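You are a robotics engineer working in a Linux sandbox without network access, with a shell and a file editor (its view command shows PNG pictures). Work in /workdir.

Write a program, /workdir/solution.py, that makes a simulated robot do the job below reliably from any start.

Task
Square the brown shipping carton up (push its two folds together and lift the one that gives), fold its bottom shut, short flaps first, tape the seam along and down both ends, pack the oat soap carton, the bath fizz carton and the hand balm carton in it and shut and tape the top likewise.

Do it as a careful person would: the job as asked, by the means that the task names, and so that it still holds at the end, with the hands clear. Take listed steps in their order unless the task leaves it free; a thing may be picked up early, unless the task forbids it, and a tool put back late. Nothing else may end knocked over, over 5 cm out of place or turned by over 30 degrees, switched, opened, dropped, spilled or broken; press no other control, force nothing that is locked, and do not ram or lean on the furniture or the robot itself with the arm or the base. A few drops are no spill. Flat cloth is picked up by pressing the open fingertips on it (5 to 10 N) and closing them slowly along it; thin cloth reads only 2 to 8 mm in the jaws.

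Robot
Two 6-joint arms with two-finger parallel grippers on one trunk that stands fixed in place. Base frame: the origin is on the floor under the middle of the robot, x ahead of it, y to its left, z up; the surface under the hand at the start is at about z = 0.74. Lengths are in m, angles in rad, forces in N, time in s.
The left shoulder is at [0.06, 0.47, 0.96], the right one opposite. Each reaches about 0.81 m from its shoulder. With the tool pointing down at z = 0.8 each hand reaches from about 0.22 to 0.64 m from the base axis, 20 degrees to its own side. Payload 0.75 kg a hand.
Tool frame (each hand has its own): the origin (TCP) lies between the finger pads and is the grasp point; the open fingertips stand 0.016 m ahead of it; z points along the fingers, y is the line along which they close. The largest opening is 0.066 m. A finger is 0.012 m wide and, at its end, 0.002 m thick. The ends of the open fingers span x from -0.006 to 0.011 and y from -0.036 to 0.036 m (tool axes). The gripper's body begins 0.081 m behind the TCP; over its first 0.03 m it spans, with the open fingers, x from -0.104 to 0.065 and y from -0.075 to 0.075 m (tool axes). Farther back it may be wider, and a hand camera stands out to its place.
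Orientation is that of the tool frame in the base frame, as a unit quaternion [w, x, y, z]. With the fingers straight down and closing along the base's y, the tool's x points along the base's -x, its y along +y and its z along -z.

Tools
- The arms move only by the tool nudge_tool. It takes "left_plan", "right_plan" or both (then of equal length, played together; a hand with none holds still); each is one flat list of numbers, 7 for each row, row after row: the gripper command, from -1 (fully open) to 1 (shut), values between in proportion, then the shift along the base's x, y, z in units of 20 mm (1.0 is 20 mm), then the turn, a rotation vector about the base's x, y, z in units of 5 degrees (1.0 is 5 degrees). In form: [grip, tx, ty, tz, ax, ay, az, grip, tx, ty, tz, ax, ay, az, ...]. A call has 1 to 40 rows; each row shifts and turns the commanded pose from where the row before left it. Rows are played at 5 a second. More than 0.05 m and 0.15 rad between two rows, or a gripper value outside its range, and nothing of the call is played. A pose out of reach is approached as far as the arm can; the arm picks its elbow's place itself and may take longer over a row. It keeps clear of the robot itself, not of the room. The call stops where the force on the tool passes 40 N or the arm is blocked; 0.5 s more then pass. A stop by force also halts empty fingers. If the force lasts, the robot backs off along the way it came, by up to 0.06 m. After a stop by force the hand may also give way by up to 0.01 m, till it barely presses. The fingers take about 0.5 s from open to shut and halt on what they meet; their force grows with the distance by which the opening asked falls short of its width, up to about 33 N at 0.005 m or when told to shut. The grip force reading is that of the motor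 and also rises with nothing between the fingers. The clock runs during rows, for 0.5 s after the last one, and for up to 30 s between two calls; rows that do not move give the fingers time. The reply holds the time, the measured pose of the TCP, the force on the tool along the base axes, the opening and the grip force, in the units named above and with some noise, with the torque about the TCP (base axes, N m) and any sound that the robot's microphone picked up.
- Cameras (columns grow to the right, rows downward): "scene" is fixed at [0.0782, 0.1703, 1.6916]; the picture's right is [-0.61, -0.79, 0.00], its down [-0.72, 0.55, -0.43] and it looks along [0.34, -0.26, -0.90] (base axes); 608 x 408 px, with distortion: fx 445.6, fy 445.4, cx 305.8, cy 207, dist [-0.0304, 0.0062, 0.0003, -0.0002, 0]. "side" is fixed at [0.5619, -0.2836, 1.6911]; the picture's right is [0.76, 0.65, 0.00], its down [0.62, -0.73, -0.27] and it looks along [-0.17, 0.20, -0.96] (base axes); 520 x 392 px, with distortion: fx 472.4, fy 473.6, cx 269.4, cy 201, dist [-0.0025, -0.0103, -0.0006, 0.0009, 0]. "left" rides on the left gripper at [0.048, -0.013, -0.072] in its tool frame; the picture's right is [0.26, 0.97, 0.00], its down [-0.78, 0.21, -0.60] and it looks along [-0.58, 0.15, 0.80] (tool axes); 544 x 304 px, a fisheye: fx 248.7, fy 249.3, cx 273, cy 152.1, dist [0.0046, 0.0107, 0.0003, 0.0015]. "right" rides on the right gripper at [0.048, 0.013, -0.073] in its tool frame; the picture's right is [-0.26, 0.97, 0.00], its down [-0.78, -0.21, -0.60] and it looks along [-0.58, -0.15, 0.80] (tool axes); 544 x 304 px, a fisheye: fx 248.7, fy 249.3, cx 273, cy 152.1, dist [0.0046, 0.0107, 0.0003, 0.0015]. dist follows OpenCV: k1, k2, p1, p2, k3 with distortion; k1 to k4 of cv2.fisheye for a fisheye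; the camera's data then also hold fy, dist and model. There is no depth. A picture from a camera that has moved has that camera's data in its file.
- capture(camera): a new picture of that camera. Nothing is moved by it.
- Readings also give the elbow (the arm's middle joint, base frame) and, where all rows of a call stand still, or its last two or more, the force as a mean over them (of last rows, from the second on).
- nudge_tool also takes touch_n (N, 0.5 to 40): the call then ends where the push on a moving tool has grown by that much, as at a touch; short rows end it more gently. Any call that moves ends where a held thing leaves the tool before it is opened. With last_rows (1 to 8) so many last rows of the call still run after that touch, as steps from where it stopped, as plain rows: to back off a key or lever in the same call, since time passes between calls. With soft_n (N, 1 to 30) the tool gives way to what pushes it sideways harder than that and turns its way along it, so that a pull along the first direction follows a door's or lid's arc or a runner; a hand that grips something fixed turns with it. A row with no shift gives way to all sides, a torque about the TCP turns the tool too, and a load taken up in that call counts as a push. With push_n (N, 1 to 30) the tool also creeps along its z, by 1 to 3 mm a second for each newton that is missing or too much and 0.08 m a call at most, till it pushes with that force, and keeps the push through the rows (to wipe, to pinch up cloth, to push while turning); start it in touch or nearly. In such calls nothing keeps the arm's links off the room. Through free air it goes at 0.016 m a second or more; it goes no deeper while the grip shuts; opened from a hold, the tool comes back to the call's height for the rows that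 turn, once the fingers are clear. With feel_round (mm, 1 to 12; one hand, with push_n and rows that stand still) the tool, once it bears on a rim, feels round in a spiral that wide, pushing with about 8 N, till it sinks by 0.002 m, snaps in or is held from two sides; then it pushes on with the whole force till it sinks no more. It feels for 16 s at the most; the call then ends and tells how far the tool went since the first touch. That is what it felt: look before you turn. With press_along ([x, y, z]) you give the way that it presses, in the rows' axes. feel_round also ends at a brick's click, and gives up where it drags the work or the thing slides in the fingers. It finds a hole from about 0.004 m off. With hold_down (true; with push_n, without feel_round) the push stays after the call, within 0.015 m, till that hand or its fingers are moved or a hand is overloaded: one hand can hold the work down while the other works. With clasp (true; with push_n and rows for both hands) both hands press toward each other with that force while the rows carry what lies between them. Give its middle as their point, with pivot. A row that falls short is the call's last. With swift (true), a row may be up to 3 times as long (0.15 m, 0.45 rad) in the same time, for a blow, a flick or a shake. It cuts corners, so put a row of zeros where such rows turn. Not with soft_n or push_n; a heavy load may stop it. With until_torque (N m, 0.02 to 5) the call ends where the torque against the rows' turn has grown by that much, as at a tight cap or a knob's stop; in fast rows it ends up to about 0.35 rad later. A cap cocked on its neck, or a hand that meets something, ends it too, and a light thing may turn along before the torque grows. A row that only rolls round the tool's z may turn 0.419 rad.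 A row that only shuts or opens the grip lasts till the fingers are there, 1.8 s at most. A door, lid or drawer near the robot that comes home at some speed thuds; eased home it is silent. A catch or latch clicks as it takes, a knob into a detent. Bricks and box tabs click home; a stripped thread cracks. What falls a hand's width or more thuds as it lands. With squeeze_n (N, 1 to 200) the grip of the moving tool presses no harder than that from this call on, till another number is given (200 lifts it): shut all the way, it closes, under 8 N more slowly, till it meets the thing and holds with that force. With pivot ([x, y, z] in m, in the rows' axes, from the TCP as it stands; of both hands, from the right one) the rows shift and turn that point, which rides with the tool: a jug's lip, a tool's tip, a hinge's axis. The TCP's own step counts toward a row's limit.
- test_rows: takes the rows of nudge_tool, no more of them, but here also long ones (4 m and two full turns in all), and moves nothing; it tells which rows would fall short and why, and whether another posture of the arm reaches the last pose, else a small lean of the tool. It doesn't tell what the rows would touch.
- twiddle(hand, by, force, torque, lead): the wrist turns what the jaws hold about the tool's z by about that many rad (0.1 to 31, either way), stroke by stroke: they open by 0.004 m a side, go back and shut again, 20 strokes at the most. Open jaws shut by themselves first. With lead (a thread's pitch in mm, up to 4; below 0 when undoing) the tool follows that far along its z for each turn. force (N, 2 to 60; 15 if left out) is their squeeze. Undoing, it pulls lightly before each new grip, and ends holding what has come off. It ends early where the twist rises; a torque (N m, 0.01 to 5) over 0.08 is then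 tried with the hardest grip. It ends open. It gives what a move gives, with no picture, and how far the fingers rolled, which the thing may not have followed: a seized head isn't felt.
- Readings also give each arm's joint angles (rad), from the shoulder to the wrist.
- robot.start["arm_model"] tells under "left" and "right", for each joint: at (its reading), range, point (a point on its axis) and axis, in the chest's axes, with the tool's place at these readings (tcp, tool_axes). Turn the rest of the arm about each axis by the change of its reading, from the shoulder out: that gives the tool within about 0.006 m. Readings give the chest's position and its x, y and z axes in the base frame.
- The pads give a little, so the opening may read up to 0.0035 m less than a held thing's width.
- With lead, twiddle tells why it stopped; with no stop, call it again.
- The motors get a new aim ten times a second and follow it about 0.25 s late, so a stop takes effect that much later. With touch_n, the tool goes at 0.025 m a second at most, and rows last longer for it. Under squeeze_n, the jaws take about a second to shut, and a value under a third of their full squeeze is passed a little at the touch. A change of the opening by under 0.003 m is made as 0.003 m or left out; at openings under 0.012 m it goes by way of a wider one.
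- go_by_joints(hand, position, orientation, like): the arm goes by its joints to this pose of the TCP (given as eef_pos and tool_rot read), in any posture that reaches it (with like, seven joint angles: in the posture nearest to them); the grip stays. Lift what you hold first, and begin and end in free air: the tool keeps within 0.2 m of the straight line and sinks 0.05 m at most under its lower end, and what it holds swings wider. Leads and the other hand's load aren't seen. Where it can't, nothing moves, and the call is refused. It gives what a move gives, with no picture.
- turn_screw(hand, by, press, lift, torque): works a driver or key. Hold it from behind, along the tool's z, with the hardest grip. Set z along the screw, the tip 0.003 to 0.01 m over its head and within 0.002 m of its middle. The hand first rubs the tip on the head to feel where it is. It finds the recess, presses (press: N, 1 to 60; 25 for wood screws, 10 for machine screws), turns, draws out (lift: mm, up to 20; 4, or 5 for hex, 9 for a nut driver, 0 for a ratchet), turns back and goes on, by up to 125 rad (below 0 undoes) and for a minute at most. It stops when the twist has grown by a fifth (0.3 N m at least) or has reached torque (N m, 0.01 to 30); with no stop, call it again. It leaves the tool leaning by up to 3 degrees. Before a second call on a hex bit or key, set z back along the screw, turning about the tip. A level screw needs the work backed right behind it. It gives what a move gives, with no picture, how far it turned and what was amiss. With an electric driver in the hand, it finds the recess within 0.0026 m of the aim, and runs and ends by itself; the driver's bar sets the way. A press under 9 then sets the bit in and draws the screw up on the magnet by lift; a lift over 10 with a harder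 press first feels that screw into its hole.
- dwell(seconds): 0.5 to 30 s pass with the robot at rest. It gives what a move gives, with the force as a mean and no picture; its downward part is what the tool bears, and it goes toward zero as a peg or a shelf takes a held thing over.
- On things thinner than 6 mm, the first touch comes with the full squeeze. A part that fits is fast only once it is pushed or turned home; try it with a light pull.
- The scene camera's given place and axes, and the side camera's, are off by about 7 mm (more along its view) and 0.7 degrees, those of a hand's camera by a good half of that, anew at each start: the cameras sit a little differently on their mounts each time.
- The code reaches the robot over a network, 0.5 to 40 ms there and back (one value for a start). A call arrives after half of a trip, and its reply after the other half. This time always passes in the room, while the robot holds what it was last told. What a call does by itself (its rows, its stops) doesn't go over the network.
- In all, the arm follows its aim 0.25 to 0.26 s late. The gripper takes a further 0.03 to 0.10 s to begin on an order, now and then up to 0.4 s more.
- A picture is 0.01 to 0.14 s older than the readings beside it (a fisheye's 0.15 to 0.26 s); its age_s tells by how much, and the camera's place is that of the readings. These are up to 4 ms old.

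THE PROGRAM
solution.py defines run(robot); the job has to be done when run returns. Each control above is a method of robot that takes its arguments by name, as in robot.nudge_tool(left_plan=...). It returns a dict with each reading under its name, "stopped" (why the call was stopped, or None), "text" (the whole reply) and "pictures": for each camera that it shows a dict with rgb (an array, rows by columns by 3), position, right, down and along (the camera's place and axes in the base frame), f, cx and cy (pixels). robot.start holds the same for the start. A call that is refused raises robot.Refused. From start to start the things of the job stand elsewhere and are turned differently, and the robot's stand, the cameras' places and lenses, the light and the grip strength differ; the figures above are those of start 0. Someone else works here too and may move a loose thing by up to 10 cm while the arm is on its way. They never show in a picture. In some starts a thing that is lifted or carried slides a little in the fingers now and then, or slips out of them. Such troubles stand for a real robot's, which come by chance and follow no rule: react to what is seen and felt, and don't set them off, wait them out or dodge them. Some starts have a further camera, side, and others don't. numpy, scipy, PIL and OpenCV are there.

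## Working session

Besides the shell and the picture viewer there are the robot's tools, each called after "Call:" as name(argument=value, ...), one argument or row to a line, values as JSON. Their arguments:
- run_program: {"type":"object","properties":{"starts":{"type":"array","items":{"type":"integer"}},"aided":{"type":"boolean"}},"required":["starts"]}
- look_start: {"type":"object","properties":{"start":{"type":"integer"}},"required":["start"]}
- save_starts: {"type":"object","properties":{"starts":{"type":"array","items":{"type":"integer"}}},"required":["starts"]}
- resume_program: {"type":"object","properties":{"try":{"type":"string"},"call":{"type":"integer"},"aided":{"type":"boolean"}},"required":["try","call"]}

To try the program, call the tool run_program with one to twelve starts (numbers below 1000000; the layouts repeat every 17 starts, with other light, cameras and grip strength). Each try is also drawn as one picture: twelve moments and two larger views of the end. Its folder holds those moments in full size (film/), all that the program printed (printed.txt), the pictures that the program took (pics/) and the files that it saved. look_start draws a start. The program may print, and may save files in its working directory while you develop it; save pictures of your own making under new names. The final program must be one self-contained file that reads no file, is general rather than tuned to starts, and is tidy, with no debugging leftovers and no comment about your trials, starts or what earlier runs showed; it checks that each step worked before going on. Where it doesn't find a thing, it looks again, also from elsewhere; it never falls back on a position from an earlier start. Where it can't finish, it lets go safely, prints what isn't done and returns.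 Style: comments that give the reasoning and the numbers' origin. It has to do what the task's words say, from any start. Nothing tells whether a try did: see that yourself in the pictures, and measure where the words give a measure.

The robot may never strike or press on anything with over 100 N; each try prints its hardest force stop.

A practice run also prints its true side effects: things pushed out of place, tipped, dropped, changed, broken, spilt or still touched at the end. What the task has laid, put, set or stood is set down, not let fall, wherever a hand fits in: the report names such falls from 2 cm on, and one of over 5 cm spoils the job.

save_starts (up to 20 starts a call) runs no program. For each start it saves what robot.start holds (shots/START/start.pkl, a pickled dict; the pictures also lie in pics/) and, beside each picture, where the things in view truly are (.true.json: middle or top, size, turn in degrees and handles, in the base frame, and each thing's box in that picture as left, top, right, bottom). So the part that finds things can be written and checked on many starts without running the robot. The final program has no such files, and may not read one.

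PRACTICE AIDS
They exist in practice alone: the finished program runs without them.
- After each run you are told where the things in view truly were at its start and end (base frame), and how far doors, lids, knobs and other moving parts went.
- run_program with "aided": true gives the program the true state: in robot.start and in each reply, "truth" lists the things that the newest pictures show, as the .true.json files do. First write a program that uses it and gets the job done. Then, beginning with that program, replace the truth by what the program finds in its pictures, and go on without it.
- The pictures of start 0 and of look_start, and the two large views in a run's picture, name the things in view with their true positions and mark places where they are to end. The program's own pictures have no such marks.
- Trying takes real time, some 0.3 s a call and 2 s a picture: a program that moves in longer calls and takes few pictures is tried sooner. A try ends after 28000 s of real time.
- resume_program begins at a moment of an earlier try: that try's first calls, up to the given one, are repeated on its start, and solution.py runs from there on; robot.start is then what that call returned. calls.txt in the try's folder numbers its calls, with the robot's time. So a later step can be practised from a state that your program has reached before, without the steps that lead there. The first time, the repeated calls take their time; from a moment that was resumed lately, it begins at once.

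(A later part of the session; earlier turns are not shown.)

```bash
cd /workdir; cat src/55_cell.py; cat src/60_moving.py
```

```text
# ======================================================================================
# Knowing where the things are, and choosing where to work
# ======================================================================================

@dataclass(frozen=True)
class Way:
    """The aims that a hand will pass, in the frame of its work. It may take any style among
    the `swivels` and `spins` (see `Aim.within`), and come close to the things it `touches`."""

    arm: Arm
    aims: list
    swivels: tuple = (0,)
    spins: tuple = (0,)
    touches: tuple = ("carton",)
    held: np.ndarray = None  # what it will then carry, as in `Arm`
    load: tuple = NO_LOAD


@dataclass(frozen=True)
class Needs:
    """What a step needs of the carton's site: ways for the hands, and room for `swept` points.
    The search for a site begins at the `usual` one, which follows from the arms' reach."""

    ways: list
    swept: np.ndarray
    usual: Frame = None


class Cell(Rig):
    """The rig, together with what it knows of the things."""

    def __init__(self, robot):
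        super().__init__(robot)
        self.carton = self.gun = None
        self.home = None     # where the gun belongs, from when it is picked up until it is back
        self.hanging = None  # how the gun sits in the right hand (see `gun_grip`)
        self.sealed, self.packed = [], []  # the postures in which tape was seen to hold; the goods inside

    def note_carton(self, carton):
        self.carton, self.things["carton"] = carton, carton.blocks()

    def note_gun(self, frame):
        self.gun, self.things["tape gun"] = frame, gun_blocks(frame)

    def judge(self, way, site, enough=1.0, floor=-np.inf):
        """The best style for a way at a site: its ease, the style, and the wrist's bend.

        An ease of 1 means 10 degrees short of every joint's end, 15 mm clear of all things, and
        0.8 N m to spare. The search ends at `enough`, and spends no time on what is under `floor`.
        """
        arm, blocks, best = way.arm, self.blocks(*way.touches), (floor, None, None)
        for style in itertools.product(way.swivels, way.spins):
            aims = [aim.within(site, *style) for aim in way.aims]
            room, bend = arm.best_bend(aims)
            ease = room / (10 * DEG)
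            for aim in aims:
                if ease > best[0]:
                    q = arm.solve(aim.tip, aim.R, bend)
                    ease = min(ease, clearance(arm.shape(q, aim.gap, way.held, bare=0.03), blocks) / 0.015,
                               arm.reserve(q, way.load) / 0.8 if way.load[1] else ease)
            if ease > best[0]:
                best = ease, style, bend
            if ease >= enough:
                break
        return best

    def ease(self, needs, site, floor=-np.inf):
        """The least ease among the ways and the swept room of `needs`, up to 1."""
        least = min(1, clearance(site.world(needs.swept), self.blocks("table", "carton")) / 0.015)
        for way in needs.ways:
            if least > floor:
                least = min(least, self.judge(way, site, least, floor)[0])
        return least

    def look(self, arm, target, distance=0.34, unlike=(), side=Z, cone=1.2):
        """A picture of `target` from a free place near the hand, but away from earlier views.

        The place lies toward `side`, give or take `cone` as much sideways. A hand that holds
        something down stays where it is.
        """
        if arm.busy:
            return [View(self, arm)]

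        def cost(aim):
            eye = Frame(aim.tip, aim.R)(*MOUNT[arm.name].p)
            novelty = min([0.15] + [length(eye - view.eye.p) for view in unlike])
            return np.abs(arm.solve(aim.tip, aim.R) - arm.q) @ SWING - 8 * novelty

        neighbour = self.other(arm).cloud()
        gap = WIDEST if arm.held is None else arm.aim.gap
        aims = [looking(arm, target + distance * unit(side + cone * self.random.uniform(-1, 1, 3) * (1, 1, 0)), target,
                        self.random.uniform(-100, 100)).but(gap=gap) for _ in range(400)]
        for aim in sorted(aims, key=cost):
            q = arm.solve(aim.tip, aim.R)
            if arm.comfortable(q):
                points, sight = arm.shape(q, gap, arm.held), np.linspace(aim.tip, target, 8)
                if clearance(points, self.blocks()) > 0.04 and neighbour.query([*points, *sight])[0].min() > 0.05:
                    route = self.route(arm, aim, 1, attempts=40)
                    if route:
                        self.follow(arm, route, gap)
                        return [View(self, arm)]
        return []


def identify(cell, views, points):
    """Find every thing in the calibrated views, and level the calibration on their heights."""
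    carton, found, height = find_carton(views, Carton(on_table(0.4, -0.15, -90 * DEG)), 0.22, 66 * DEG)
    goods = {name: find_good(views, name, vec(0.45, 0.1), 0.4, TABLE + BOARD[2]) for name in GOODS}
    gun = find_gun(views, vec(0.45, -0.5), 0.4)
    missing = [name for name, thing in {"flat carton": found > 0.55, "tape gun": gun, **goods}.items() if not thing]
    if missing:
        raise Trouble("cannot find the " + " and the ".join(missing))
    level = np.mean([height, gun.p[2] - TABLE - GUN_HEIGHT]
                    + [good.frame.p[2] - good.half[2] - TABLE - BOARD[2] for good in goods.values()])
    for arm in cell.arms:
        arm.errors[14] -= level
        arm.aim = arm.aim.shifted(-level * Z)
    for view in views:
        view.place()
    cell.note_carton(carton)
    cell.note_gun(on_table(*gun.p[:2], gun.yaw, GUN_HEIGHT))
    cell.things.update({name: [good] for name, good in goods.items()})
    cell.things["board"] = [find_board(views, goods.values())]
    cell.things["leaflet"] = [find_leaflet(points - level * Z, cell.random)]


def take_stock(cell):
    """Calibrate the arms and find the things; what is missed is looked for from other places."""
    # Until they are found: room for low things anywhere, and for tall ones at the back.
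    cell.things["unknown"] = [Block((0.15, -0.8, 0.7), (1, 0.6, 0.86)), Block((0.55, -0.6, 0.7), (1, 0.2, 1.01))]
    cell.park(*cell.arms)
    views = survey(cell, scatter=0.03 if cell.left.errors.any() else 0.0)
    identify(cell, views, calibrate(cell, views))
    del cell.things["unknown"]


def bottom_confirmed(cell, carton, views):
    """Whether tape shows where this carton would have its bottom. If need be, views of its ends are added."""
    for arm in cell.arms:
        if tape_seen(views, carton.bottom).sum() < 3:
            views += cell.look(arm, carton.bottom(arm.side * END, 0, -0.02), 0.28, views, carton.frame.R @ vec(arm.side, 0, 1), 0.5)
    return tape_seen(views, carton.bottom).sum() >= 3


def locate(cell, *expected):
    """Find the carton, in one of the expected states, with both hands' cameras from ever more places."""
    # Once the bottom is shut, the outlines do not tell it from the top; its tape does.
    views, by_tape = [], cell.sealed and len({state.posture for state in expected}) > 1
    for reach in 0.06, 0.12, 0.2:
        for arm in cell.arms:
            views += cell.look(arm, expected[0].outline().mean(0), unlike=views)
        if len(views) > 2 or len(expected) == 1:
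            for carton, found, _ in sorted((find_carton(views, state, reach) for state in expected), key=lambda result: -result[1]):
                if found > 0.55 and (not by_tape or bottom_confirmed(cell, carton, views)):
                    return cell.note_carton(carton)
    raise Trouble("cannot find the carton")


def apart(first, second):
    """About how far a carton's ends move between two frames."""
    return length(first.p - second.p) + HALF_LENGTH * abs(wrapped(first.yaw - second.yaw))


def between(first, second, part):
    return on_table(*(first.p + part * (second.p - first.p))[:2], first.yaw + part * wrapped(second.yaw - first.yaw))


class Stance:
    """Hands that have gone to the first aims of their ways, and now work in the site's frame."""

    def __init__(self, cell, site, *ways):
        self.cell, self.site, self.styles, self.swept, goals = cell, site, {}, [], {}
        for way in ways:
            ease, style, bend = cell.judge(way, site, enough=1.2)
            if ease <= 0:
                raise Trouble("the hands have no room there")
            aims = [aim.within(site, *style) for aim in way.aims]
            self.styles[way.arm], goals[way.arm] = style, (aims[0], bend)
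            self.swept += [way.arm.shape(way.arm.solve(aim.tip, aim.R, bend), aim.gap, way.held) for aim in aims]
        cell.travel({**self.hindrances(), **goals})

    def hindrances(self):
        """Where to send a free hand that has no part in the work but is in its way."""
        return {arm: parked(arm) for arm in self.cell.arms if arm not in self.styles and not arm.busy
                and arm.cloud().query(np.vstack(self.swept), distance_upper_bound=0.06)[0].min() < 0.05}

    def move(self, ways, **options):
        return self.cell.move({arm: [aim.within(self.site, *self.styles[arm]) for aim in listed(way)]
                               for arm, way in ways.items()}, **options)

    def tip(self, arm):
        return self.site.local(arm.tip)


def stand_by(cell, *ways):
    """Take a stance at the carton and look once more: someone may have moved it meanwhile.

    From so near, the views can confirm its place, but are too narrow to find a new one.
    """
    stance = Stance(cell, cell.carton.frame, *ways)
    views = [View(cell, arm) for arm in stance.styles if arm.held is None]
    views = views or cell.look(cell.left, cell.carton.outline().mean(0), 0.38)
    cell.travel(stance.hindrances())
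    carton, found, *_ = fit_carton(views, cell.carton, 0.003)
    if found > 0.42 and apart(stance.site, carton.frame) < 0.007:
        if len(views) > 1:
            cell.note_carton(carton)
            stance.site = carton.frame
        return stance
    locate(cell, cell.carton)
    if apart(stance.site, cell.carton.frame) > 0.015:
        raise Trouble("the carton was not where it had been seen")
    return Stance(cell, cell.carton.frame, *ways)


def still_there(view, frame, shape, name):
    """A thing's frame, refined by a last view from near by; trouble if it has been moved."""
    def frame_at(*numbers):
        return frame @ Frame(vec(*numbers[:3]), Rz(numbers[3]))

    numbers, found, _ = fit(lambda *n: frame_at(*n).world(shape), np.zeros(4), (0.003, 0.003, 0.001, DEG), tones([view]), (12, 8, 5, 3))
    if found < 0.4 or length(numbers[:3]) > 0.007:
        raise Trouble(f"the {name} was not where it had been seen")
    return frame_at(*numbers)
# ======================================================================================
# Moving the carton. The two arms share only a small part of the table, so each step first
# has the carton brought to a site that suits it.
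#
# A fingertip has a good hold on card when it points within 16 degrees of square at it, or
# when it is tipped so far that the finger's back touches. In between it slides.
# ======================================================================================

SWIVELS, EITHER_WAY = (0, -12, 12, -24, 24), (0, 180)


def floppy(cell):
    """Until its bottom is taped, the table's friction would shear or trip the squared carton."""
    return cell.carton.posture != "flat" and not cell.sealed


def sliding(cell, goal, arm, touch, push, swivels=SWIVELS):
    """A hand's way while the carton slides to `goal`, in the frame of its present site:
    above, near, touching, pushing, going along in stages, and all that in reverse."""
    start = cell.carton.frame
    stages = [start.inverse() @ between(start, goal, part) for part in np.linspace(0, 1, 5)]
    coming = [touch.shifted(0.08 * Z - 0.04 * unit(push)), touch.shifted(-0.015 * unit(push)), touch, touch.but(push=push)]
    along = [coming[-1].shifted(0.013 * floppy(cell) * Z).within(stage) for stage in stages]
    return Way(arm, coming + along + [aim.within(stages[-1]) for aim in coming[::-1]], swivels, EITHER_WAY)


def dragging(cell, goal, u=(RIGHT_FOLD - END) / 2):
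    """The flat carton under the right fingertips. They cannot turn it; they only twist on it."""
    touch = Aim(vec(u, 0, 0.012), slanted(90, 0), WIDEST)
    return [sliding(cell, goal, cell.right, touch, -7 * Z, (0, -45, 45, 90))]


def steering(cell, goal):
    """The flat carton under both hands, far apart. The left one reaches it with a finger's back."""
    touch = Aim(vec(-0.08, 0, 0.008), slanted(0, 44, -90))
    return [sliding(cell, goal, cell.left, touch, -8 * Z, (0, 20, -20, 40, 60)), *dragging(cell, goal, 0.17)]


def clasping(cell, goal):
    """The squared carton's ends between the backs of the fingers, so high that the hands' rails
    pass over the flaps and the robot's platform.

    Lying open, it shears back toward flat until a wall meets a finger's back, which slopes by
    23 degrees. So the right hand then stands steeper, and holds it within 4 degrees of square.
    Once it is taped, the fingers keep beside the tape. They also slant by more than 45 degrees,
    since steeper ones can catch on the stiffened walls and drag the carton along as they leave.
    """
    carton = cell.carton
    height = max(0.096, carton.shape()[..., 2].max() - 0.1)
    middle = vec(height * np.tan(carton.skew) * carton.lies, 0.035 * bool(cell.sealed), height)
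    usual = (46, (*SWIVELS, -36)) if cell.sealed else (35, SWIVELS)
    holds = usual, (27, SWIVELS[:3]) if carton.posture == "lying" else usual
    return [sliding(cell, goal, arm, Aim(middle + arm.side * END * X, slanted(90 + 90 * arm.side, slant, 90 * arm.side)),
                    -7 * arm.side * X, swivels) for arm, (slant, swivels) in zip(cell.arms, holds)]


def carry(cell, stance, ways, lifts):
    """Follow the ways of a clasp or a drag. Going up, the arms lag by as much as 15 mm, and
    unequally. So at each of the aims numbered in `lifts`, their heights are put right."""
    def follow(first, last, **options):
        stance.move({way.arm: way.aims[first:last] for way in ways}, **options)

    follow(1, 2, rest=2)
    cell.trim(*stance.styles)
    follow(2, 4, step=0.005)
    biases = {arm: arm.bias for arm in stance.styles}
    for first, last in zip([3, *lifts], [*lifts, -5]):
        follow(first + 1, last + 1, step=0.008, turn=4 * DEG, rest=2)
        if last > 0:
            cell.trim(*stance.styles, only=Z, within=0.003)
    if cell.carton.posture == "flat":  # pressed to the table, it holds the hands back by 10 to 30 mm
        cell.trim(*stance.styles, only=(X, Y), within=0.003, at_most=0.045)
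    for arm, bias in biases.items():
        arm.bias = bias
    follow(-4, -3, step=0.006, rest=2)
    follow(-3, None, step=0.012, rest=0)


def shift(cell, goal, means):
    """Slide the carton over the table to `goal`, and look where it has got to."""
    stance = stand_by(cell, *means(cell, goal))
    carry(cell, stance, means(cell, goal), [4] * floppy(cell))
    cell.note_carton(cell.carton.but(frame=goal))
    locate(cell, cell.carton)


def search_site(cell, needs, means):
    """A site with good ease that is not needlessly far, and its ease: by trying at random,
    first round the usual site and then ever closer round the best one."""
    here, best = cell.carton.frame, (-np.inf, None, None)
    outline = here.local(cell.carton.outline())
    for k, scale in enumerate([*[1.2] * 100, *np.geomspace(1, 0.1, 250)]):
        near = needs.usual if k < 100 else best[1]
        x, y, yaw = (*near.p[:2], near.yaw) + scale * cell.random.normal(size=3) * (0.03, 0.05, 12 * DEG)
        site = on_table(x, y, here.yaw if means is dragging else yaw)
        floor = best[0] + apart(here, site)
        ease = cell.ease(needs, site, floor) if floor < 1 else floor
        if ease > floor:
            # The way there needs only half as much ease as the work.
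            passed = [here.local(between(here, site, part).world(outline)) for part in (0.5, 0.75)]
            ease = min(ease, 2 * cell.ease(Needs(means(cell, site), np.vstack(passed)), here, floor / 2))
        if ease > floor:
            best = ease - apart(here, site), site, ease
    return best[1:]


def choose_site(cell, needs, means):
    """The search can get stuck in a poor place; then it starts over."""
    results = [search_site(cell, needs, means)]
    while len(results) < 5 and results[-1][1] < 0.6:
        results.append(search_site(cell, needs, means))
    return max(results, key=lambda result: result[1])


def bring(cell, needs, means=clasping, least=0.15):
    """Try to have the carton stand where `needs` are met with at least that ease."""
    for share in 0.6, 0.5, 0.3, 0, 0:  # a shift lands some 5 mm and 3 degrees off, so the demands sink
        now = cell.ease(needs, cell.carton.frame)
        site, best = choose_site(cell, needs, means) if now < 0.55 else (None, 0)
        if now > max(least, share * best) or best < least:
            break
        shift(cell, site, means)
    return cell.ease(needs, cell.carton.frame) > least
```

```bash
cd /workdir; cat src/68_packing.py; cat dev/hooks.py; cat dev/ld.py; cat sf
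```

```text
# ======================================================================================
# Packing. Only the left hand reaches the goods and only the right one the carton's inside,
# so each pack is handed on by way of a spot on the table.
# ======================================================================================

STAGING = Frame(vec(-0.21, -0.03, 0), Rz(90 * DEG))  # in the carton's frame
GENTLY = 9  # newtons: a hard grip would dent the packs
A_PACK = np.zeros(3), 1.0  # its weight, as a load on the arm

# The hand (187 x 150 mm) is wider than the carton. Its rail goes in along u, and it slants so
# that the bracket stays above the far flap. That leaves room for two packs side by side, with
# the third on top, all clear of the circles that the short flaps will sweep.
# For each pack: the fingertips' last place in the carton's frame, the hand's slant, and how
# far down the fingers hold the pack.
BERTHS = {"oat soap carton": (vec(-0.031, 0.038, 0.039), 25, 0.013),
          "bath fizz carton": (vec(0.029, 0.038, 0.039), 25, 0.017),
          "hand balm carton": (vec(0.0, 0.016, 0.066), 10, 0.018)}


def at_the_good(arm, name, half, slant, depth=0.02, along=0.0):
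    """The way down to a pack, in a frame at its middle. The first aim gives a good view of it."""
    grip = Aim(vec(along, 0, half[2] - depth), slanted(0, slant), min(WIDEST, 2 * half[1] + 0.016))
    return Way(arm, [grip.shifted(grip.R @ vec(0.02, 0, -0.1)), grip.shifted((depth + 0.015) * Z), grip],
               touches=(name,), load=A_PACK)


def at_the_berth(cell, name, half):
    """The right hand's ways to the pack and into the carton.

    It grips the pack so far off its middle that this ends 6 mm short of the far wall. On the
    way down, first the pack keeps off the far flap's edge, then the rail off the short flap's,
    and then the pack off its neighbour.
    """
    (u, v, z), slant, depth = BERTHS[name]
    middle = min(v, HALF_WIDTH - CARD / 2 - 0.006 - half[0])
    shy, aside = min(middle, 0.012), 0.005 * np.sign(u)
    tips = ((u - aside, v - shy, 0.24), (u - aside, v - shy, 0.18), (u - aside, v, 0.15), (u - aside, v, 0.088),
            (u + aside, v, 0.075), (u + aside, v, z), (u, v, z))
    return (at_the_good(cell.right, name, half, slant, depth, v - middle),
            Way(cell.right, [Aim(vec(*tip), slanted(90, slant)) for tip in tips]))


def packing_needs(cell):
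    ways = []
    for name, (_, size) in GOODS.items():
        staged = Frame(STAGING(0, 0, size[2] / 2), STAGING.R)
        fetching, stowing = at_the_berth(cell, name, size / 2)
        ways += [stowing] + [replace(way, aims=[aim.within(staged) for aim in way.aims], touches=("carton", *GOODS))
                             for way in (fetching, replace(at_the_good(cell.left, name, size / 2, 15), swivels=EITHER_WAY))]
    spot = Block(vec(-0.075, -0.035, 0), vec(0.075, 0.035, 0.01), STAGING)
    return Needs(ways, np.vstack([cell.carton.frame.local(cell.carton.outline()), spot.skin()]), on_table(0.37, -0.26, -90 * DEG))


def on_the_board(cell, middle):
    return bool(cell.things["board"][0].distance(middle) < 0.025)


def spot_good(cell, name):
    """Find a pack on the table, near where it was last: with the nearer hand, then with both."""
    near, views = cell.things[name][0].frame.p, []
    arms = sorted(cell.arms, key=lambda arm: length(arm.shoulder - near))
    floor = TABLE + BOARD[2] * on_the_board(cell, near)
    for reach, lookers in (0.06, arms[:1] * 2), (0.15, arms), (0.25, arms), (0.4, arms):
        for arm in lookers:
            views += cell.look(arm, near, 0.2 + reach / 2, views)
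        good = find_good(views, name, near, reach, floor, cell.carton.frame.world(cell.carton.shape()))
        if good:
            cell.things[name] = [good]
            return good
    raise Trouble(f"cannot find the {name}")


def either_end(cell, way, frame):
    """A pack is the same from both ends: the ease of the better one, and the frame turned to it."""
    return max(((min(1, cell.judge(way, site)[0]), site) for site in (frame, Frame(frame.p, frame.R @ Rz(np.pi)))),
               key=lambda choice: choice[0])


def pick_up(cell, name, way, site):
    """Grip a pack and lift it. Returns its frame in the tool's axes."""
    arm, half = way.arm, cell.things[name][0].half
    stance = Stance(cell, site, way)
    stance.site = still_there(View(cell, arm), site, cuboid(2 * half), name)
    stance.move({arm: way.aims[1]}, rest=2)
    cell.trim(arm)
    still_there(View(cell, arm), stance.site, cuboid(2 * half), name)
    stance.move({arm: way.aims[2]}, step=0.005, rest=2, touch_n=A_TOUCH)
    cell.trim(arm)
    cell.grip(arm, 0, squeeze_n=GENTLY)
    if abs(arm.gap - 2 * half[1]) > 0.006:
        raise Trouble(f"the fingers missed the {name}")
    grip = arm.frame.inverse() @ stance.site
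    del cell.things[name]
    arm.cargo, arm.held, arm.put_back = name, Block(-half, half, grip).skin(), partial(set_down, cell, way, stance.site, half, grip)
    cell.move({arm: arm.aim.shifted(0.07 * Z)}, step=0.012)
    return grip


def let_go(cell, arm, half, grip):
    """Open the fingers just enough, and note where that leaves the pack."""
    cell.things[arm.cargo] = [Block(-half, half, arm.frame @ grip)]
    arm.forget_held()
    cell.grip(arm, min(WIDEST, 2 * half[1] + 0.012))


def set_down(cell, way, site, half, grip):
    arm, (_, near, down) = way.arm, (aim.but(gap=0) for aim in way.aims)
    stance = Stance(cell, site, replace(way, aims=[down.shifted(0.07 * Z), near, down]))
    for aim, step in (near, 0.012), (down.shifted(0.001 * Z), 0.006):
        stance.move({arm: aim}, step=step, rest=2)
        cell.trim(arm)
    let_go(cell, arm, half, grip)
    cell.move({arm: arm.aim.shifted(0.08 * Z)}, rest=0)


def staging(cell, name, *frames):
    """The left hand's way with the least slant that reaches a pack at all these frames: the
    ease, the way, and the frames turned to their better ends."""
    choices = []
    for slant in 0, 15, 25, 35:
        way = at_the_good(cell.left, name, cell.things[name][0].half, slant)
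        eases, sites = zip(*(either_end(cell, way, frame) for frame in frames))
        choices.append((min(eases) - slant / 200, way, *sites))
    return max(choices, key=lambda choice: choice[0])


def stage(cell, name):
    """The left hand takes a pack to the staging spot."""
    good, needs = cell.things.pop(name)[0], packing_needs(cell)
    ready = cell.ease(needs, cell.carton.frame) > 0.4  # the pack itself may lie on the spot
    cell.things[name] = [good]
    if not ready:
        bring(cell, needs)
    _, way, source, goal = staging(cell, name, good.frame, cell.carton.frame @ Frame(STAGING(0, 0, good.half[2]), STAGING.R))
    set_down(cell, way, goal, good.half, pick_up(cell, name, way, source))


def draw_out(cell, name, fetching):
    """A pack lies too near to something to be gripped: slide it clear under a fingertip or its back."""
    good, choices = cell.things[name][0], []
    around = cell.blocks(name, "table", *["board"] * on_the_board(cell, good.frame.p))
    for reach, heading in itertools.product((0.04, 0.08, 0.12), np.arange(0, 360, 30) * DEG):
        step = reach * Rz(heading) @ X
        goal = good.frame @ Frame(step, np.eye(3))
        path = [clearance(good.skin() + part * (goal.p - good.frame.p), around) for part in np.linspace(0, 1, 5)]
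        then = max(either_end(cell, fetching, goal)[0], staging(cell, name, goal)[0] - 0.3)
        if min(path[1:]) < min(path[0], 0.005) or then < 0.3:
            continue
        for arm, R in itertools.product(cell.arms, (slanted(0, 10), slanted(0, 44, -90))):
            touch = Aim(good.half * Z - 0.006 * unit(step), R)  # pressed behind its middle, it does not tip over
            aims = [touch.shifted(0.08 * Z), touch.shifted(0.012 * Z), touch.but(push=-5 * Z),
                    touch.but(push=-5 * Z).shifted(step), touch.shifted(step), touch.shifted(step + 0.08 * Z)]
            way = Way(arm, aims, tuple(range(0, 360, 30)), EITHER_WAY, (name,))
            ease, style, _ = cell.judge(way, good.frame, floor=0.1)
            choices += [(min(then, 2 * ease) - 3 * reach, way, goal)] if style else []
    if not choices:
        raise Trouble(f"the {name} is boxed in")
    _, way, goal = max(choices, key=lambda choice: choice[0])
    stance = Stance(cell, good.frame, way)
    stance.move({way.arm: way.aims[1]}, rest=2)
    cell.trim(way.arm)
    stance.move({way.arm: way.aims[2]}, step=0.004, rest=2)
    cell.bear(way.arm, Z)
    cell.things[name] = [Block(-good.half, good.half, goal)]
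    stance.move({way.arm: way.aims[3:]}, step=0.008)


def stow(cell, name, fetching, stowing, site):
    """The right hand takes a pack into the carton."""
    right, half = cell.right, cell.things[name][0].half
    grip = pick_up(cell, name, fetching, site)
    stance = stand_by(cell, stowing)
    cell.trim(right)
    stance.move({right: stowing.aims[1:5]}, step=0.01, rest=2)
    cell.trim(right, only=(stance.site.R @ X, Z))
    stance.move({right: stowing.aims[5:]}, step=0.005, rest=2)
    let_go(cell, right, half, grip)
    stance.move({right: [stowing.aims[k].but(gap=right.aim.gap) for k in (3, 0)]}, step=0.012, rest=0)
    locate(cell, cell.carton)


def lies_inside(cell, name):
    """Whether the pack's colour shows on the carton's floor, seen from straight above."""
    carton = cell.carton
    views = cell.look(cell.right, carton.frame(0, 0, 0.05), 0.3, cone=0.15)
    found = patches(painted(views, GOODS[name][0]), carton.frame.p, 0.12, TABLE + 0.05)
    return any((np.abs(carton.frame.local(patch.mean(0))[:2]) < (HALF_LENGTH, HALF_WIDTH)).all() for patch in found)


def pack(cell, name):
    """Take a pack one leg further: to the staging spot, into the carton, or off the list."""
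    if cell.carton.blocks()[0].distance(cell.things[name][0].frame.p) < 0.05 and lies_inside(cell, name):
        del cell.things[name]
        return cell.packed.append(name)
    good = spot_good(cell, name)
    fetching, stowing = at_the_berth(cell, name, good.half)
    (ease, site), relay = either_end(cell, fetching, good.frame), staging(cell, name, good.frame)[0]
    # Stretched as far as the board, the right arm sags; then the left one had better help.
    handy = ease > (0.6 if relay > 0.3 and on_the_board(cell, good.frame.p) else 0.15)
    if handy and cell.judge(stowing, cell.carton.frame)[0] > 0.15:
        stow(cell, name, fetching, stowing, site)
    elif handy:
        bring(cell, packing_needs(cell))
    elif relay > 0:
        stage(cell, name)
    else:
        draw_out(cell, name, fetching)
"""dev only: logging, saved views, marks"""
import prog,pickle,time,os,traceback,sys
from prog import *
np.set_printoptions(precision=4,suppress=True,linewidth=200)
S=dict(n=0,truth={},fresh=set(),t=0,views=0)
LOG=open('log.txt','a')
def log(*a): print(*a,file=LOG); LOG.flush()
def f(v,n=0): return '['+' '.join(f'{a:.{n}f}' for a in np.atleast_1d(v))+']'
def state(a): return f"{a.name[0]}{f(a.tip,3)} e{f(-a.miss[:3]*1e3)}{f(turn_of(a.frame.R@a.aim.R.T)/DEG)} F{f(a.force)} w{a.gap*1e3:.0f}"
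def who():
    fr=sys._getframe(2)
    while fr.f_code.co_name in('move','_split','call','travel','follow','roll_to','trim','grip','park','__init__','<lambda>','<genexpr>','<listcomp>') and fr.f_back: fr=fr.f_back
    return f'{fr.f_code.co_name}:{fr.f_lineno}'
def carton():
    o=[]
    for k,t in sorted(S['truth'].items()):
        if k not in S['fresh']: continue
        if k=='C': o.append(f"C{t['centre']} y{t['yaw']:.0f} t{t['tilt']:.0f}")
        elif not k.startswith('C') and ('gun' in k or S.get('goods')) and 'board' not in k: o.append(f"{k[:4]}{t['centre']} y{t.get('yaw',0):.0f} t{t.get('tilt',0):.0f}")
        elif k.startswith('C ') and 'now' in t: o.append(k.split()[1][:1]+k.split()[2][0].upper()+f"{t['now']:.0f}")
    return ' '.join(o)
_call=Rig.call
def call(s,control,**k):
    w=who()
    try: r=_call(s,control,**k)
    except Trouble as e: log('REFUSED',w,e); raise
    S['n']+=1; S['t']=r.get('time',S['t']); S['fresh']=set()
    for t in r.get('truth') or []: n=t['name'].replace('brown shipping carton','C').strip(); S['truth'][n]=t; S['fresh'].add(n)
    arms=[a for a in s.arms if a.name+'_plan' in k or k.get('hand')==a.name]
    extra=[l for l in r['text'].split('\n') if not l.startswith(('left_','right_','chest','time','left joints','right joints','stop'))] if control!='capture' else [carton()]
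    log(f"#{S['n']} {control[:2]} {w} t{S['t']:.0f}",' | '.join(state(a) for a in arms),r.get('stopped') or '',*extra)
    if control=='nudge_tool' and S.get('watch') and any(w.startswith(x) for x in S['watch']):
        p=_call(s,'capture',camera='scene'); S['n']+=1; cv2.imwrite(f"s{S['n']:04d}.png",p['pictures']['scene']['rgb'][...,::-1]); S['fresh']=set()
        for t in p.get('truth') or []: n=t['name'].replace('brown shipping carton','C').strip(); S['truth'][n]=t; S['fresh'].add(n)
        T=truth_site(S['truth'],s.carton.posture); M=s.carton.mouth; R=s.right; g=S['truth'].get('red tape gun')
        log(f"      {S['n']} C",f(s.carton.frame.local(T.p)[:2]*1e3),f"{wrapped(T.yaw-M.yaw,np.pi)/DEG:.0f} t{S['truth']['C']['tilt']:.0f}",*[x for x in carton().split() if x[:2] in ('lW','bT','fT','lT','rT')],'R',f(M.local(R.frame(*R.contact))*1e3),f(R.force@M.R),'L',f(M.local(s.left.tip)*1e3),f(s.left.force@M.R),
            *(['gun err',f((g['centre']-(R.frame@gun_grip(*s.hanging))(-.1448,.0503,0))@M.R*1e3),f((g['handles'][0]-(R.frame@gun_grip(*s.hanging))(-.238,.033,0))@M.R*1e3)] if R.held is not None and g else []))
    return r
Rig.call=call
Rig.__getstate__=lambda s:{k:v for k,v in s.__dict__.items() if k!='robot'}
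_init=View.__init__
def init(s,rig,arm,*a,**k):
    _init(s,rig,arm,*a,**k); s.truth={n:S['truth'][n] for n in S['fresh']}; s.n=S['n']; s.lag=(arm.q-arm.wanted,arm.slack.copy()); s.miss=arm.tip-arm.aim.tip
    pickle.dump(s,open(f"v{S['n']:04d}_{arm.name}.pkl",'wb'))
View.__init__=init
def peek(rig,cam='scene'):
    r=rig.call('capture',camera=cam); cv2.imwrite(f"s{S['n']:04d}.png",r['pictures'][cam]['rgb'][...,::-1])
def mark(name,obj): log(f"MARK {name} call {S['n']}"); pickle.dump((obj,{k:v for k,v in S.items() if k in('n','truth','fresh','t')}),open(f'mark_{name}.pk','wb'))
def unmark(path):
    obj,s=pickle.load(open(path,'rb')); S.update(s); return obj
import glob,contextlib
def resume(robot,run,name):
    """the mark of that run whose joint readings match robot.start"""
    best=None
    for p in glob.glob(f'/workdir/runs/{run}*/mark_{name}.pk'):
        c,s=pickle.load(open(p,'rb'))
        d=sum(np.abs(np.delete(robot.start[a.name+'_joint angles'],2)-a.angles).sum() for a in c.arms)
        if best is None or d<best[0]: best=(d,c,s,p)
    d,c,s,p=best; S.update(s); c.robot=robot; log('resume',p,round(d,4)); assert d<.05
    c.things['platform']=Rig(robot).things['platform']
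    return modern(c)
def modern(c):
    for a in getattr(c,'arms',()):
        a.load=a.load or NO_LOAD; a.accepted=a.aim,a.wanted,a.ordered,a.slack
    return c
@contextlib.contextmanager
def guard(cell):
    try: yield
    except Trouble as e: log('TROUBLE',e); print('TROUBLE',e)
_fc=prog.find_carton
def truth_site(T,posture):
    t=T.get('C')
    if not t: return None
    F=on_table(*t['centre'][:2],t['yaw']*DEG)
    return F if posture in('flat','lying') else F@Frame((.077 if posture=='bottom up' else -.077)*Y,np.eye(3))
def find_carton(views,expected,*a,**k):
    t=time.time(); r=_fc(views,expected,*a,**k); c=r[0]; T=truth_site(S['truth'],c.posture)
    log(f"   find {c.posture} n{len(views)} {a} found {r[1]:.2f} at {f(c.frame.p[:2]*1e3)} {c.frame.yaw/DEG:.1f} off {f(expected.frame.local(c.frame.p)[:2]*1e3)} {wrapped(c.frame.yaw-expected.frame.yaw)/DEG:.1f}",f"truth {f(T.local(c.frame.p)[:2]*1e3)} {wrapped(c.frame.yaw-T.yaw,np.pi)/DEG:.1f}" if T else '',f'h{r[2]*1e3:.1f} skew {c.skew/DEG:.1f} flaps {f(c.flaps/DEG)} {time.time()-t:.1f}s'); return r
prog.find_carton=find_carton
_fit=prog.fit_carton
def fit_carton(views,guess,spread):
    r=_fit(views,guess,spread); c=r[0]
    if spread<.005:
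        T=truth_site(S['truth'],c.posture)
        log(f"   confirm {c.posture} found {r[1]:.2f} off {f(guess.frame.local(c.frame.p)[:2]*1e3,1)} {wrapped(c.frame.yaw-guess.frame.yaw)/DEG:.1f}",f"truth {f(T.local(c.frame.p)[:2]*1e3)} {wrapped(c.frame.yaw-T.yaw,np.pi)/DEG:.1f}" if T else '')
    return r
prog.fit_carton=fit_carton
_hg=prog.hold_gun
def hold_gun(cell):
    try: return _hg(cell)
    finally: log('   grip',f(np.r_[cell.hanging[0],np.array(cell.hanging[1:])*1e3],1))
prog.hold_gun=hold_gun

_st=prog.still_there
def still_there(view,frame,shape,name):
    try: r=_st(view,frame,shape,name)
    except Trouble:
        n,fd,_=fit(lambda *n:(frame@Frame(vec(*n[:3]),Rz(n[3]))).world(shape),np.zeros(4),(.003,.003,.001,DEG),tones([view]),(12,8,5,3)); log('   NOT there',name,f(n*1e3,1),round(fd,2)); raise
    t=S['truth'].get(name); log('   there',name[:4],f(frame.local(r.p)*1e3,1),f"{wrapped(r.yaw-frame.yaw)/DEG:.1f}",*(['truth',f((r.p-t['centre'])*1e3),f"{wrapped(r.yaw-t['yaw']*DEG,np.pi)/DEG:.1f}"] if t else [])); return r
prog.still_there=still_there
T0=time.time()
def _print(*a): log('PRINT',*a); print(f"[#{S['n']} t{S['t']:.0f}]",*a)
def attempt(what,step,cell):
    name=getattr(step,'__name__','pack'); log('STEP',what,name,f'wall {time.time()-T0:.0f}s')
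    if S.get('stop') and S['stop'](what,name,cell): mark('stop',cell); raise SystemExit
    try: step(cell); ok=True
    except Trouble as e: _print(f'Trouble while {what}: {e}'); ok=False; S['troubles']=S.get('troubles',0)+1
    except Exception: log(traceback.format_exc()); print(traceback.format_exc()[-400:]); mark('bug',cell); raise SystemExit
    peek(cell); mark(f"{S['n']}",cell)
    if S.get('troubles',0)>S.get('patience',4): raise SystemExit
    return ok
prog.attempt=attempt
def go(robot,cell=None,first=None,**k):
    """the job, from the start or from a mark; first = a step to do before"""
    S['troubles']=0; S.update(k); prog.print=_print
    def once(r,C=prog.Cell): prog.Cell=C; return cell
    try:
        if first and not attempt('first',first,cell): attempt('first',recover,cell)
        if cell: prog.Cell=once
        prog.run(robot)
    except SystemExit: print('stopped at',S['n'])
    print(f"calls {S['n']} t {S['t']:.0f} wall {time.time()-T0:.0f}")
for _n in ('tuck','fold','fetch_gun','run_tape'):
    def _w(cell,_f=getattr(prog,_n),_n=_n): _f(cell); log('DID',_n); mark(f"{S['n']}",cell)
    setattr(prog,_n,_w)
_sm=Stance.move
def _split(s,ways,**k):
    n=max(len(listed(w)) for w in ways.values())
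    if not S.get('split') or n<2 or not any(sys._getframe(i).f_code.co_name in S['split'] for i in (2,3)): return _sm(s,ways,**k)
    for i in range(n): _sm(s,{a:listed(w)[i] for a,w in ways.items()},**{**k,'rest':k.get('rest',1) if i==n-1 else 0})
Stance.move=_split
import sys,os; sys.path.insert(0,'/workdir/dev'); os.makedirs('/tmp/dry',exist_ok=True); os.chdir('/tmp/dry')
from hooks import *
import glob
def rundirs(r): return sorted(glob.glob(f'/workdir/runs/{r}*'))
def last(): return sorted(glob.glob('/workdir/runs/*'),key=os.path.getmtime)[-1]
def load(d,name='survey'): return modern(pickle.load(open(f'{d}/mark_{name}.pk','rb'))[0])
def views_of(d,lo=0,hi=9999): return [pickle.load(open(p,'rb')) for p in sorted(glob.glob(d+'/v0*.pkl')) if lo<=int(p.split('/')[-1][1:5])<=hi]
def truth_of(views): return {k:t for v in views for k,t in v.truth.items()}
def sheet(ims,cols,scale=1,name='/workdir/v/m.png'):
    ims=[cv2.resize(i,None,fx=scale,fy=scale,interpolation=cv2.INTER_AREA if scale<1 else cv2.INTER_CUBIC) for i in ims]
    H=max(i.shape[0] for i in ims);W=max(i.shape[1] for i in ims)
    ims=[cv2.copyMakeBorder(i,0,H-i.shape[0],0,W-i.shape[1],0) for i in ims]
    while len(ims)%cols: ims.append(np.zeros_like(ims[0]))
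    cv2.imwrite(name,np.vstack([np.hstack(ims[i:i+cols]) for i in range(0,len(ims),cols)]))
def bgr(v,label=None):
    im=v.rgb[...,::-1].copy()
    if label is not None: cv2.putText(im,str(label),(4,16),0,.55,(0,255,255),1)
    return im
def survey_data():
    for d in rundirs('042')+rundirs('043'):
        rig,views,P=load(d)
        for v in views: v.develop()
        yield d.split('start')[-1],rig,views,P,truth_of(views)
def fr(t): return Frame(vec(*t['centre']),Rz(t['yaw']*DEG))
def draw(v,shape,scale=1.5,im=None,col=(0,0,255),behind=()):
    if im is None: im=cv2.resize(v.rgb[...,::-1],None,fx=scale,fy=scale,interpolation=cv2.INTER_CUBIC)
    P=points_on(shape,*stations(shape,.005))[0]
    P=P[~hidden(v.eye.p,P,np.array([*shape,*behind]))&(v.eye.local(P)[:,2]>.02)]
    for u in v.pixels(P): cv2.circle(im,tuple(int(round(c*16)) for c in (u+.5)*scale-.5),12,col,-1,cv2.LINE_AA,4)
    return im
def why(cell,needs,site):
    o=[]
    for n_,way in enumerate(needs.ways):
        arm=way.arm; e,style,b=cell.judge(way,site); aims=[a.within(site,*style) for a in way.aims]
        room,b=arm.best_bend(aims); q=np.array([arm.solve(a.tip,a.R,b) for a in aims])-arm.errors[:6]
        m=np.minimum(q-LOWEST,HIGHEST-q); m[:,4]=np.minimum(m[:,4],abs(q[:,4])); k,j=np.unravel_index(m.argmin(),m.shape)
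        w=[(room/10/DEG,f'{arm.name[0]}{n_}.{k}q{j+1}')]
        for k,a in enumerate(aims):
            P=arm.shape(arm.solve(a.tip,a.R,b),a.gap,way.held,bare=.03)
            if way.load[1]: w.append((arm.reserve(arm.solve(a.tip,a.R,b),way.load)/.8,f'r{n_}.{k}-stall'))
            w+=[(clearance(P,B)/.015,f'{arm.name[0]}{n_}.{k}-{n[:5]}') for n,B in cell.things.items() if n not in way.touches]
        o.append(min(w))
    o+=[(clearance(site.world(needs.swept),B)/.015,f'C-{n[:5]}') for n,B in cell.things.items() if n not in ('carton','table')]
    return ' '.join(f'{n}:{e:.1f}' for e,n in sorted(o)[:3] if e<1) or 'ok'
def fs(F): return f'({F.p[0]*1e3:.0f} {F.p[1]*1e3:.0f} {F.yaw/DEG:.0f})'
def plan_view(cell,extra=(),name='/workdir/v/m.png',ret=False):
    im=np.full((600,900,3),255,np.uint8); px=lambda p:(int(350-p[1]*700),int(600-p[0]*700))
    for n,B in cell.things.items():
        if n=='table': continue
        for b in B:
            for p in b.skin(.01):
                if p[2]>.735: cv2.circle(im,px(p),0,(0,0,0) if p[2]<.77 else(190,190,190),-1)
    for P,col in extra:
        for p in P: cv2.circle(im,px(p),1,col,-1)
    if ret: return im
    cv2.imwrite(name,im)
#!/bin/bash
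# sf run_startN lo hi: compact log without travel and looks
awk -v lo=$2 -v hi=$3 '/^#/{n=substr($1,2)+0} n>=lo&&n<=hi' /workdir/runs/$1/log.txt | grep -v " go \|nu init\|ca init\|nu look\|nu stand_by\|nu follow\|^MARK" | sed "s/the commanded pose.*//; s/ red .*//; s/ flaps \[0 0 0 0\].*//; s/\[-0 /[0 /g; s/ -0\([] ]\)/ 0\1/g; s/0\.\([0-9][0-9][0-9]\)/\1/g; ${G:-s/ \(bath\|cart\|hand\|oat \)\[.*//}" | cut -c1-${W:-150}
```

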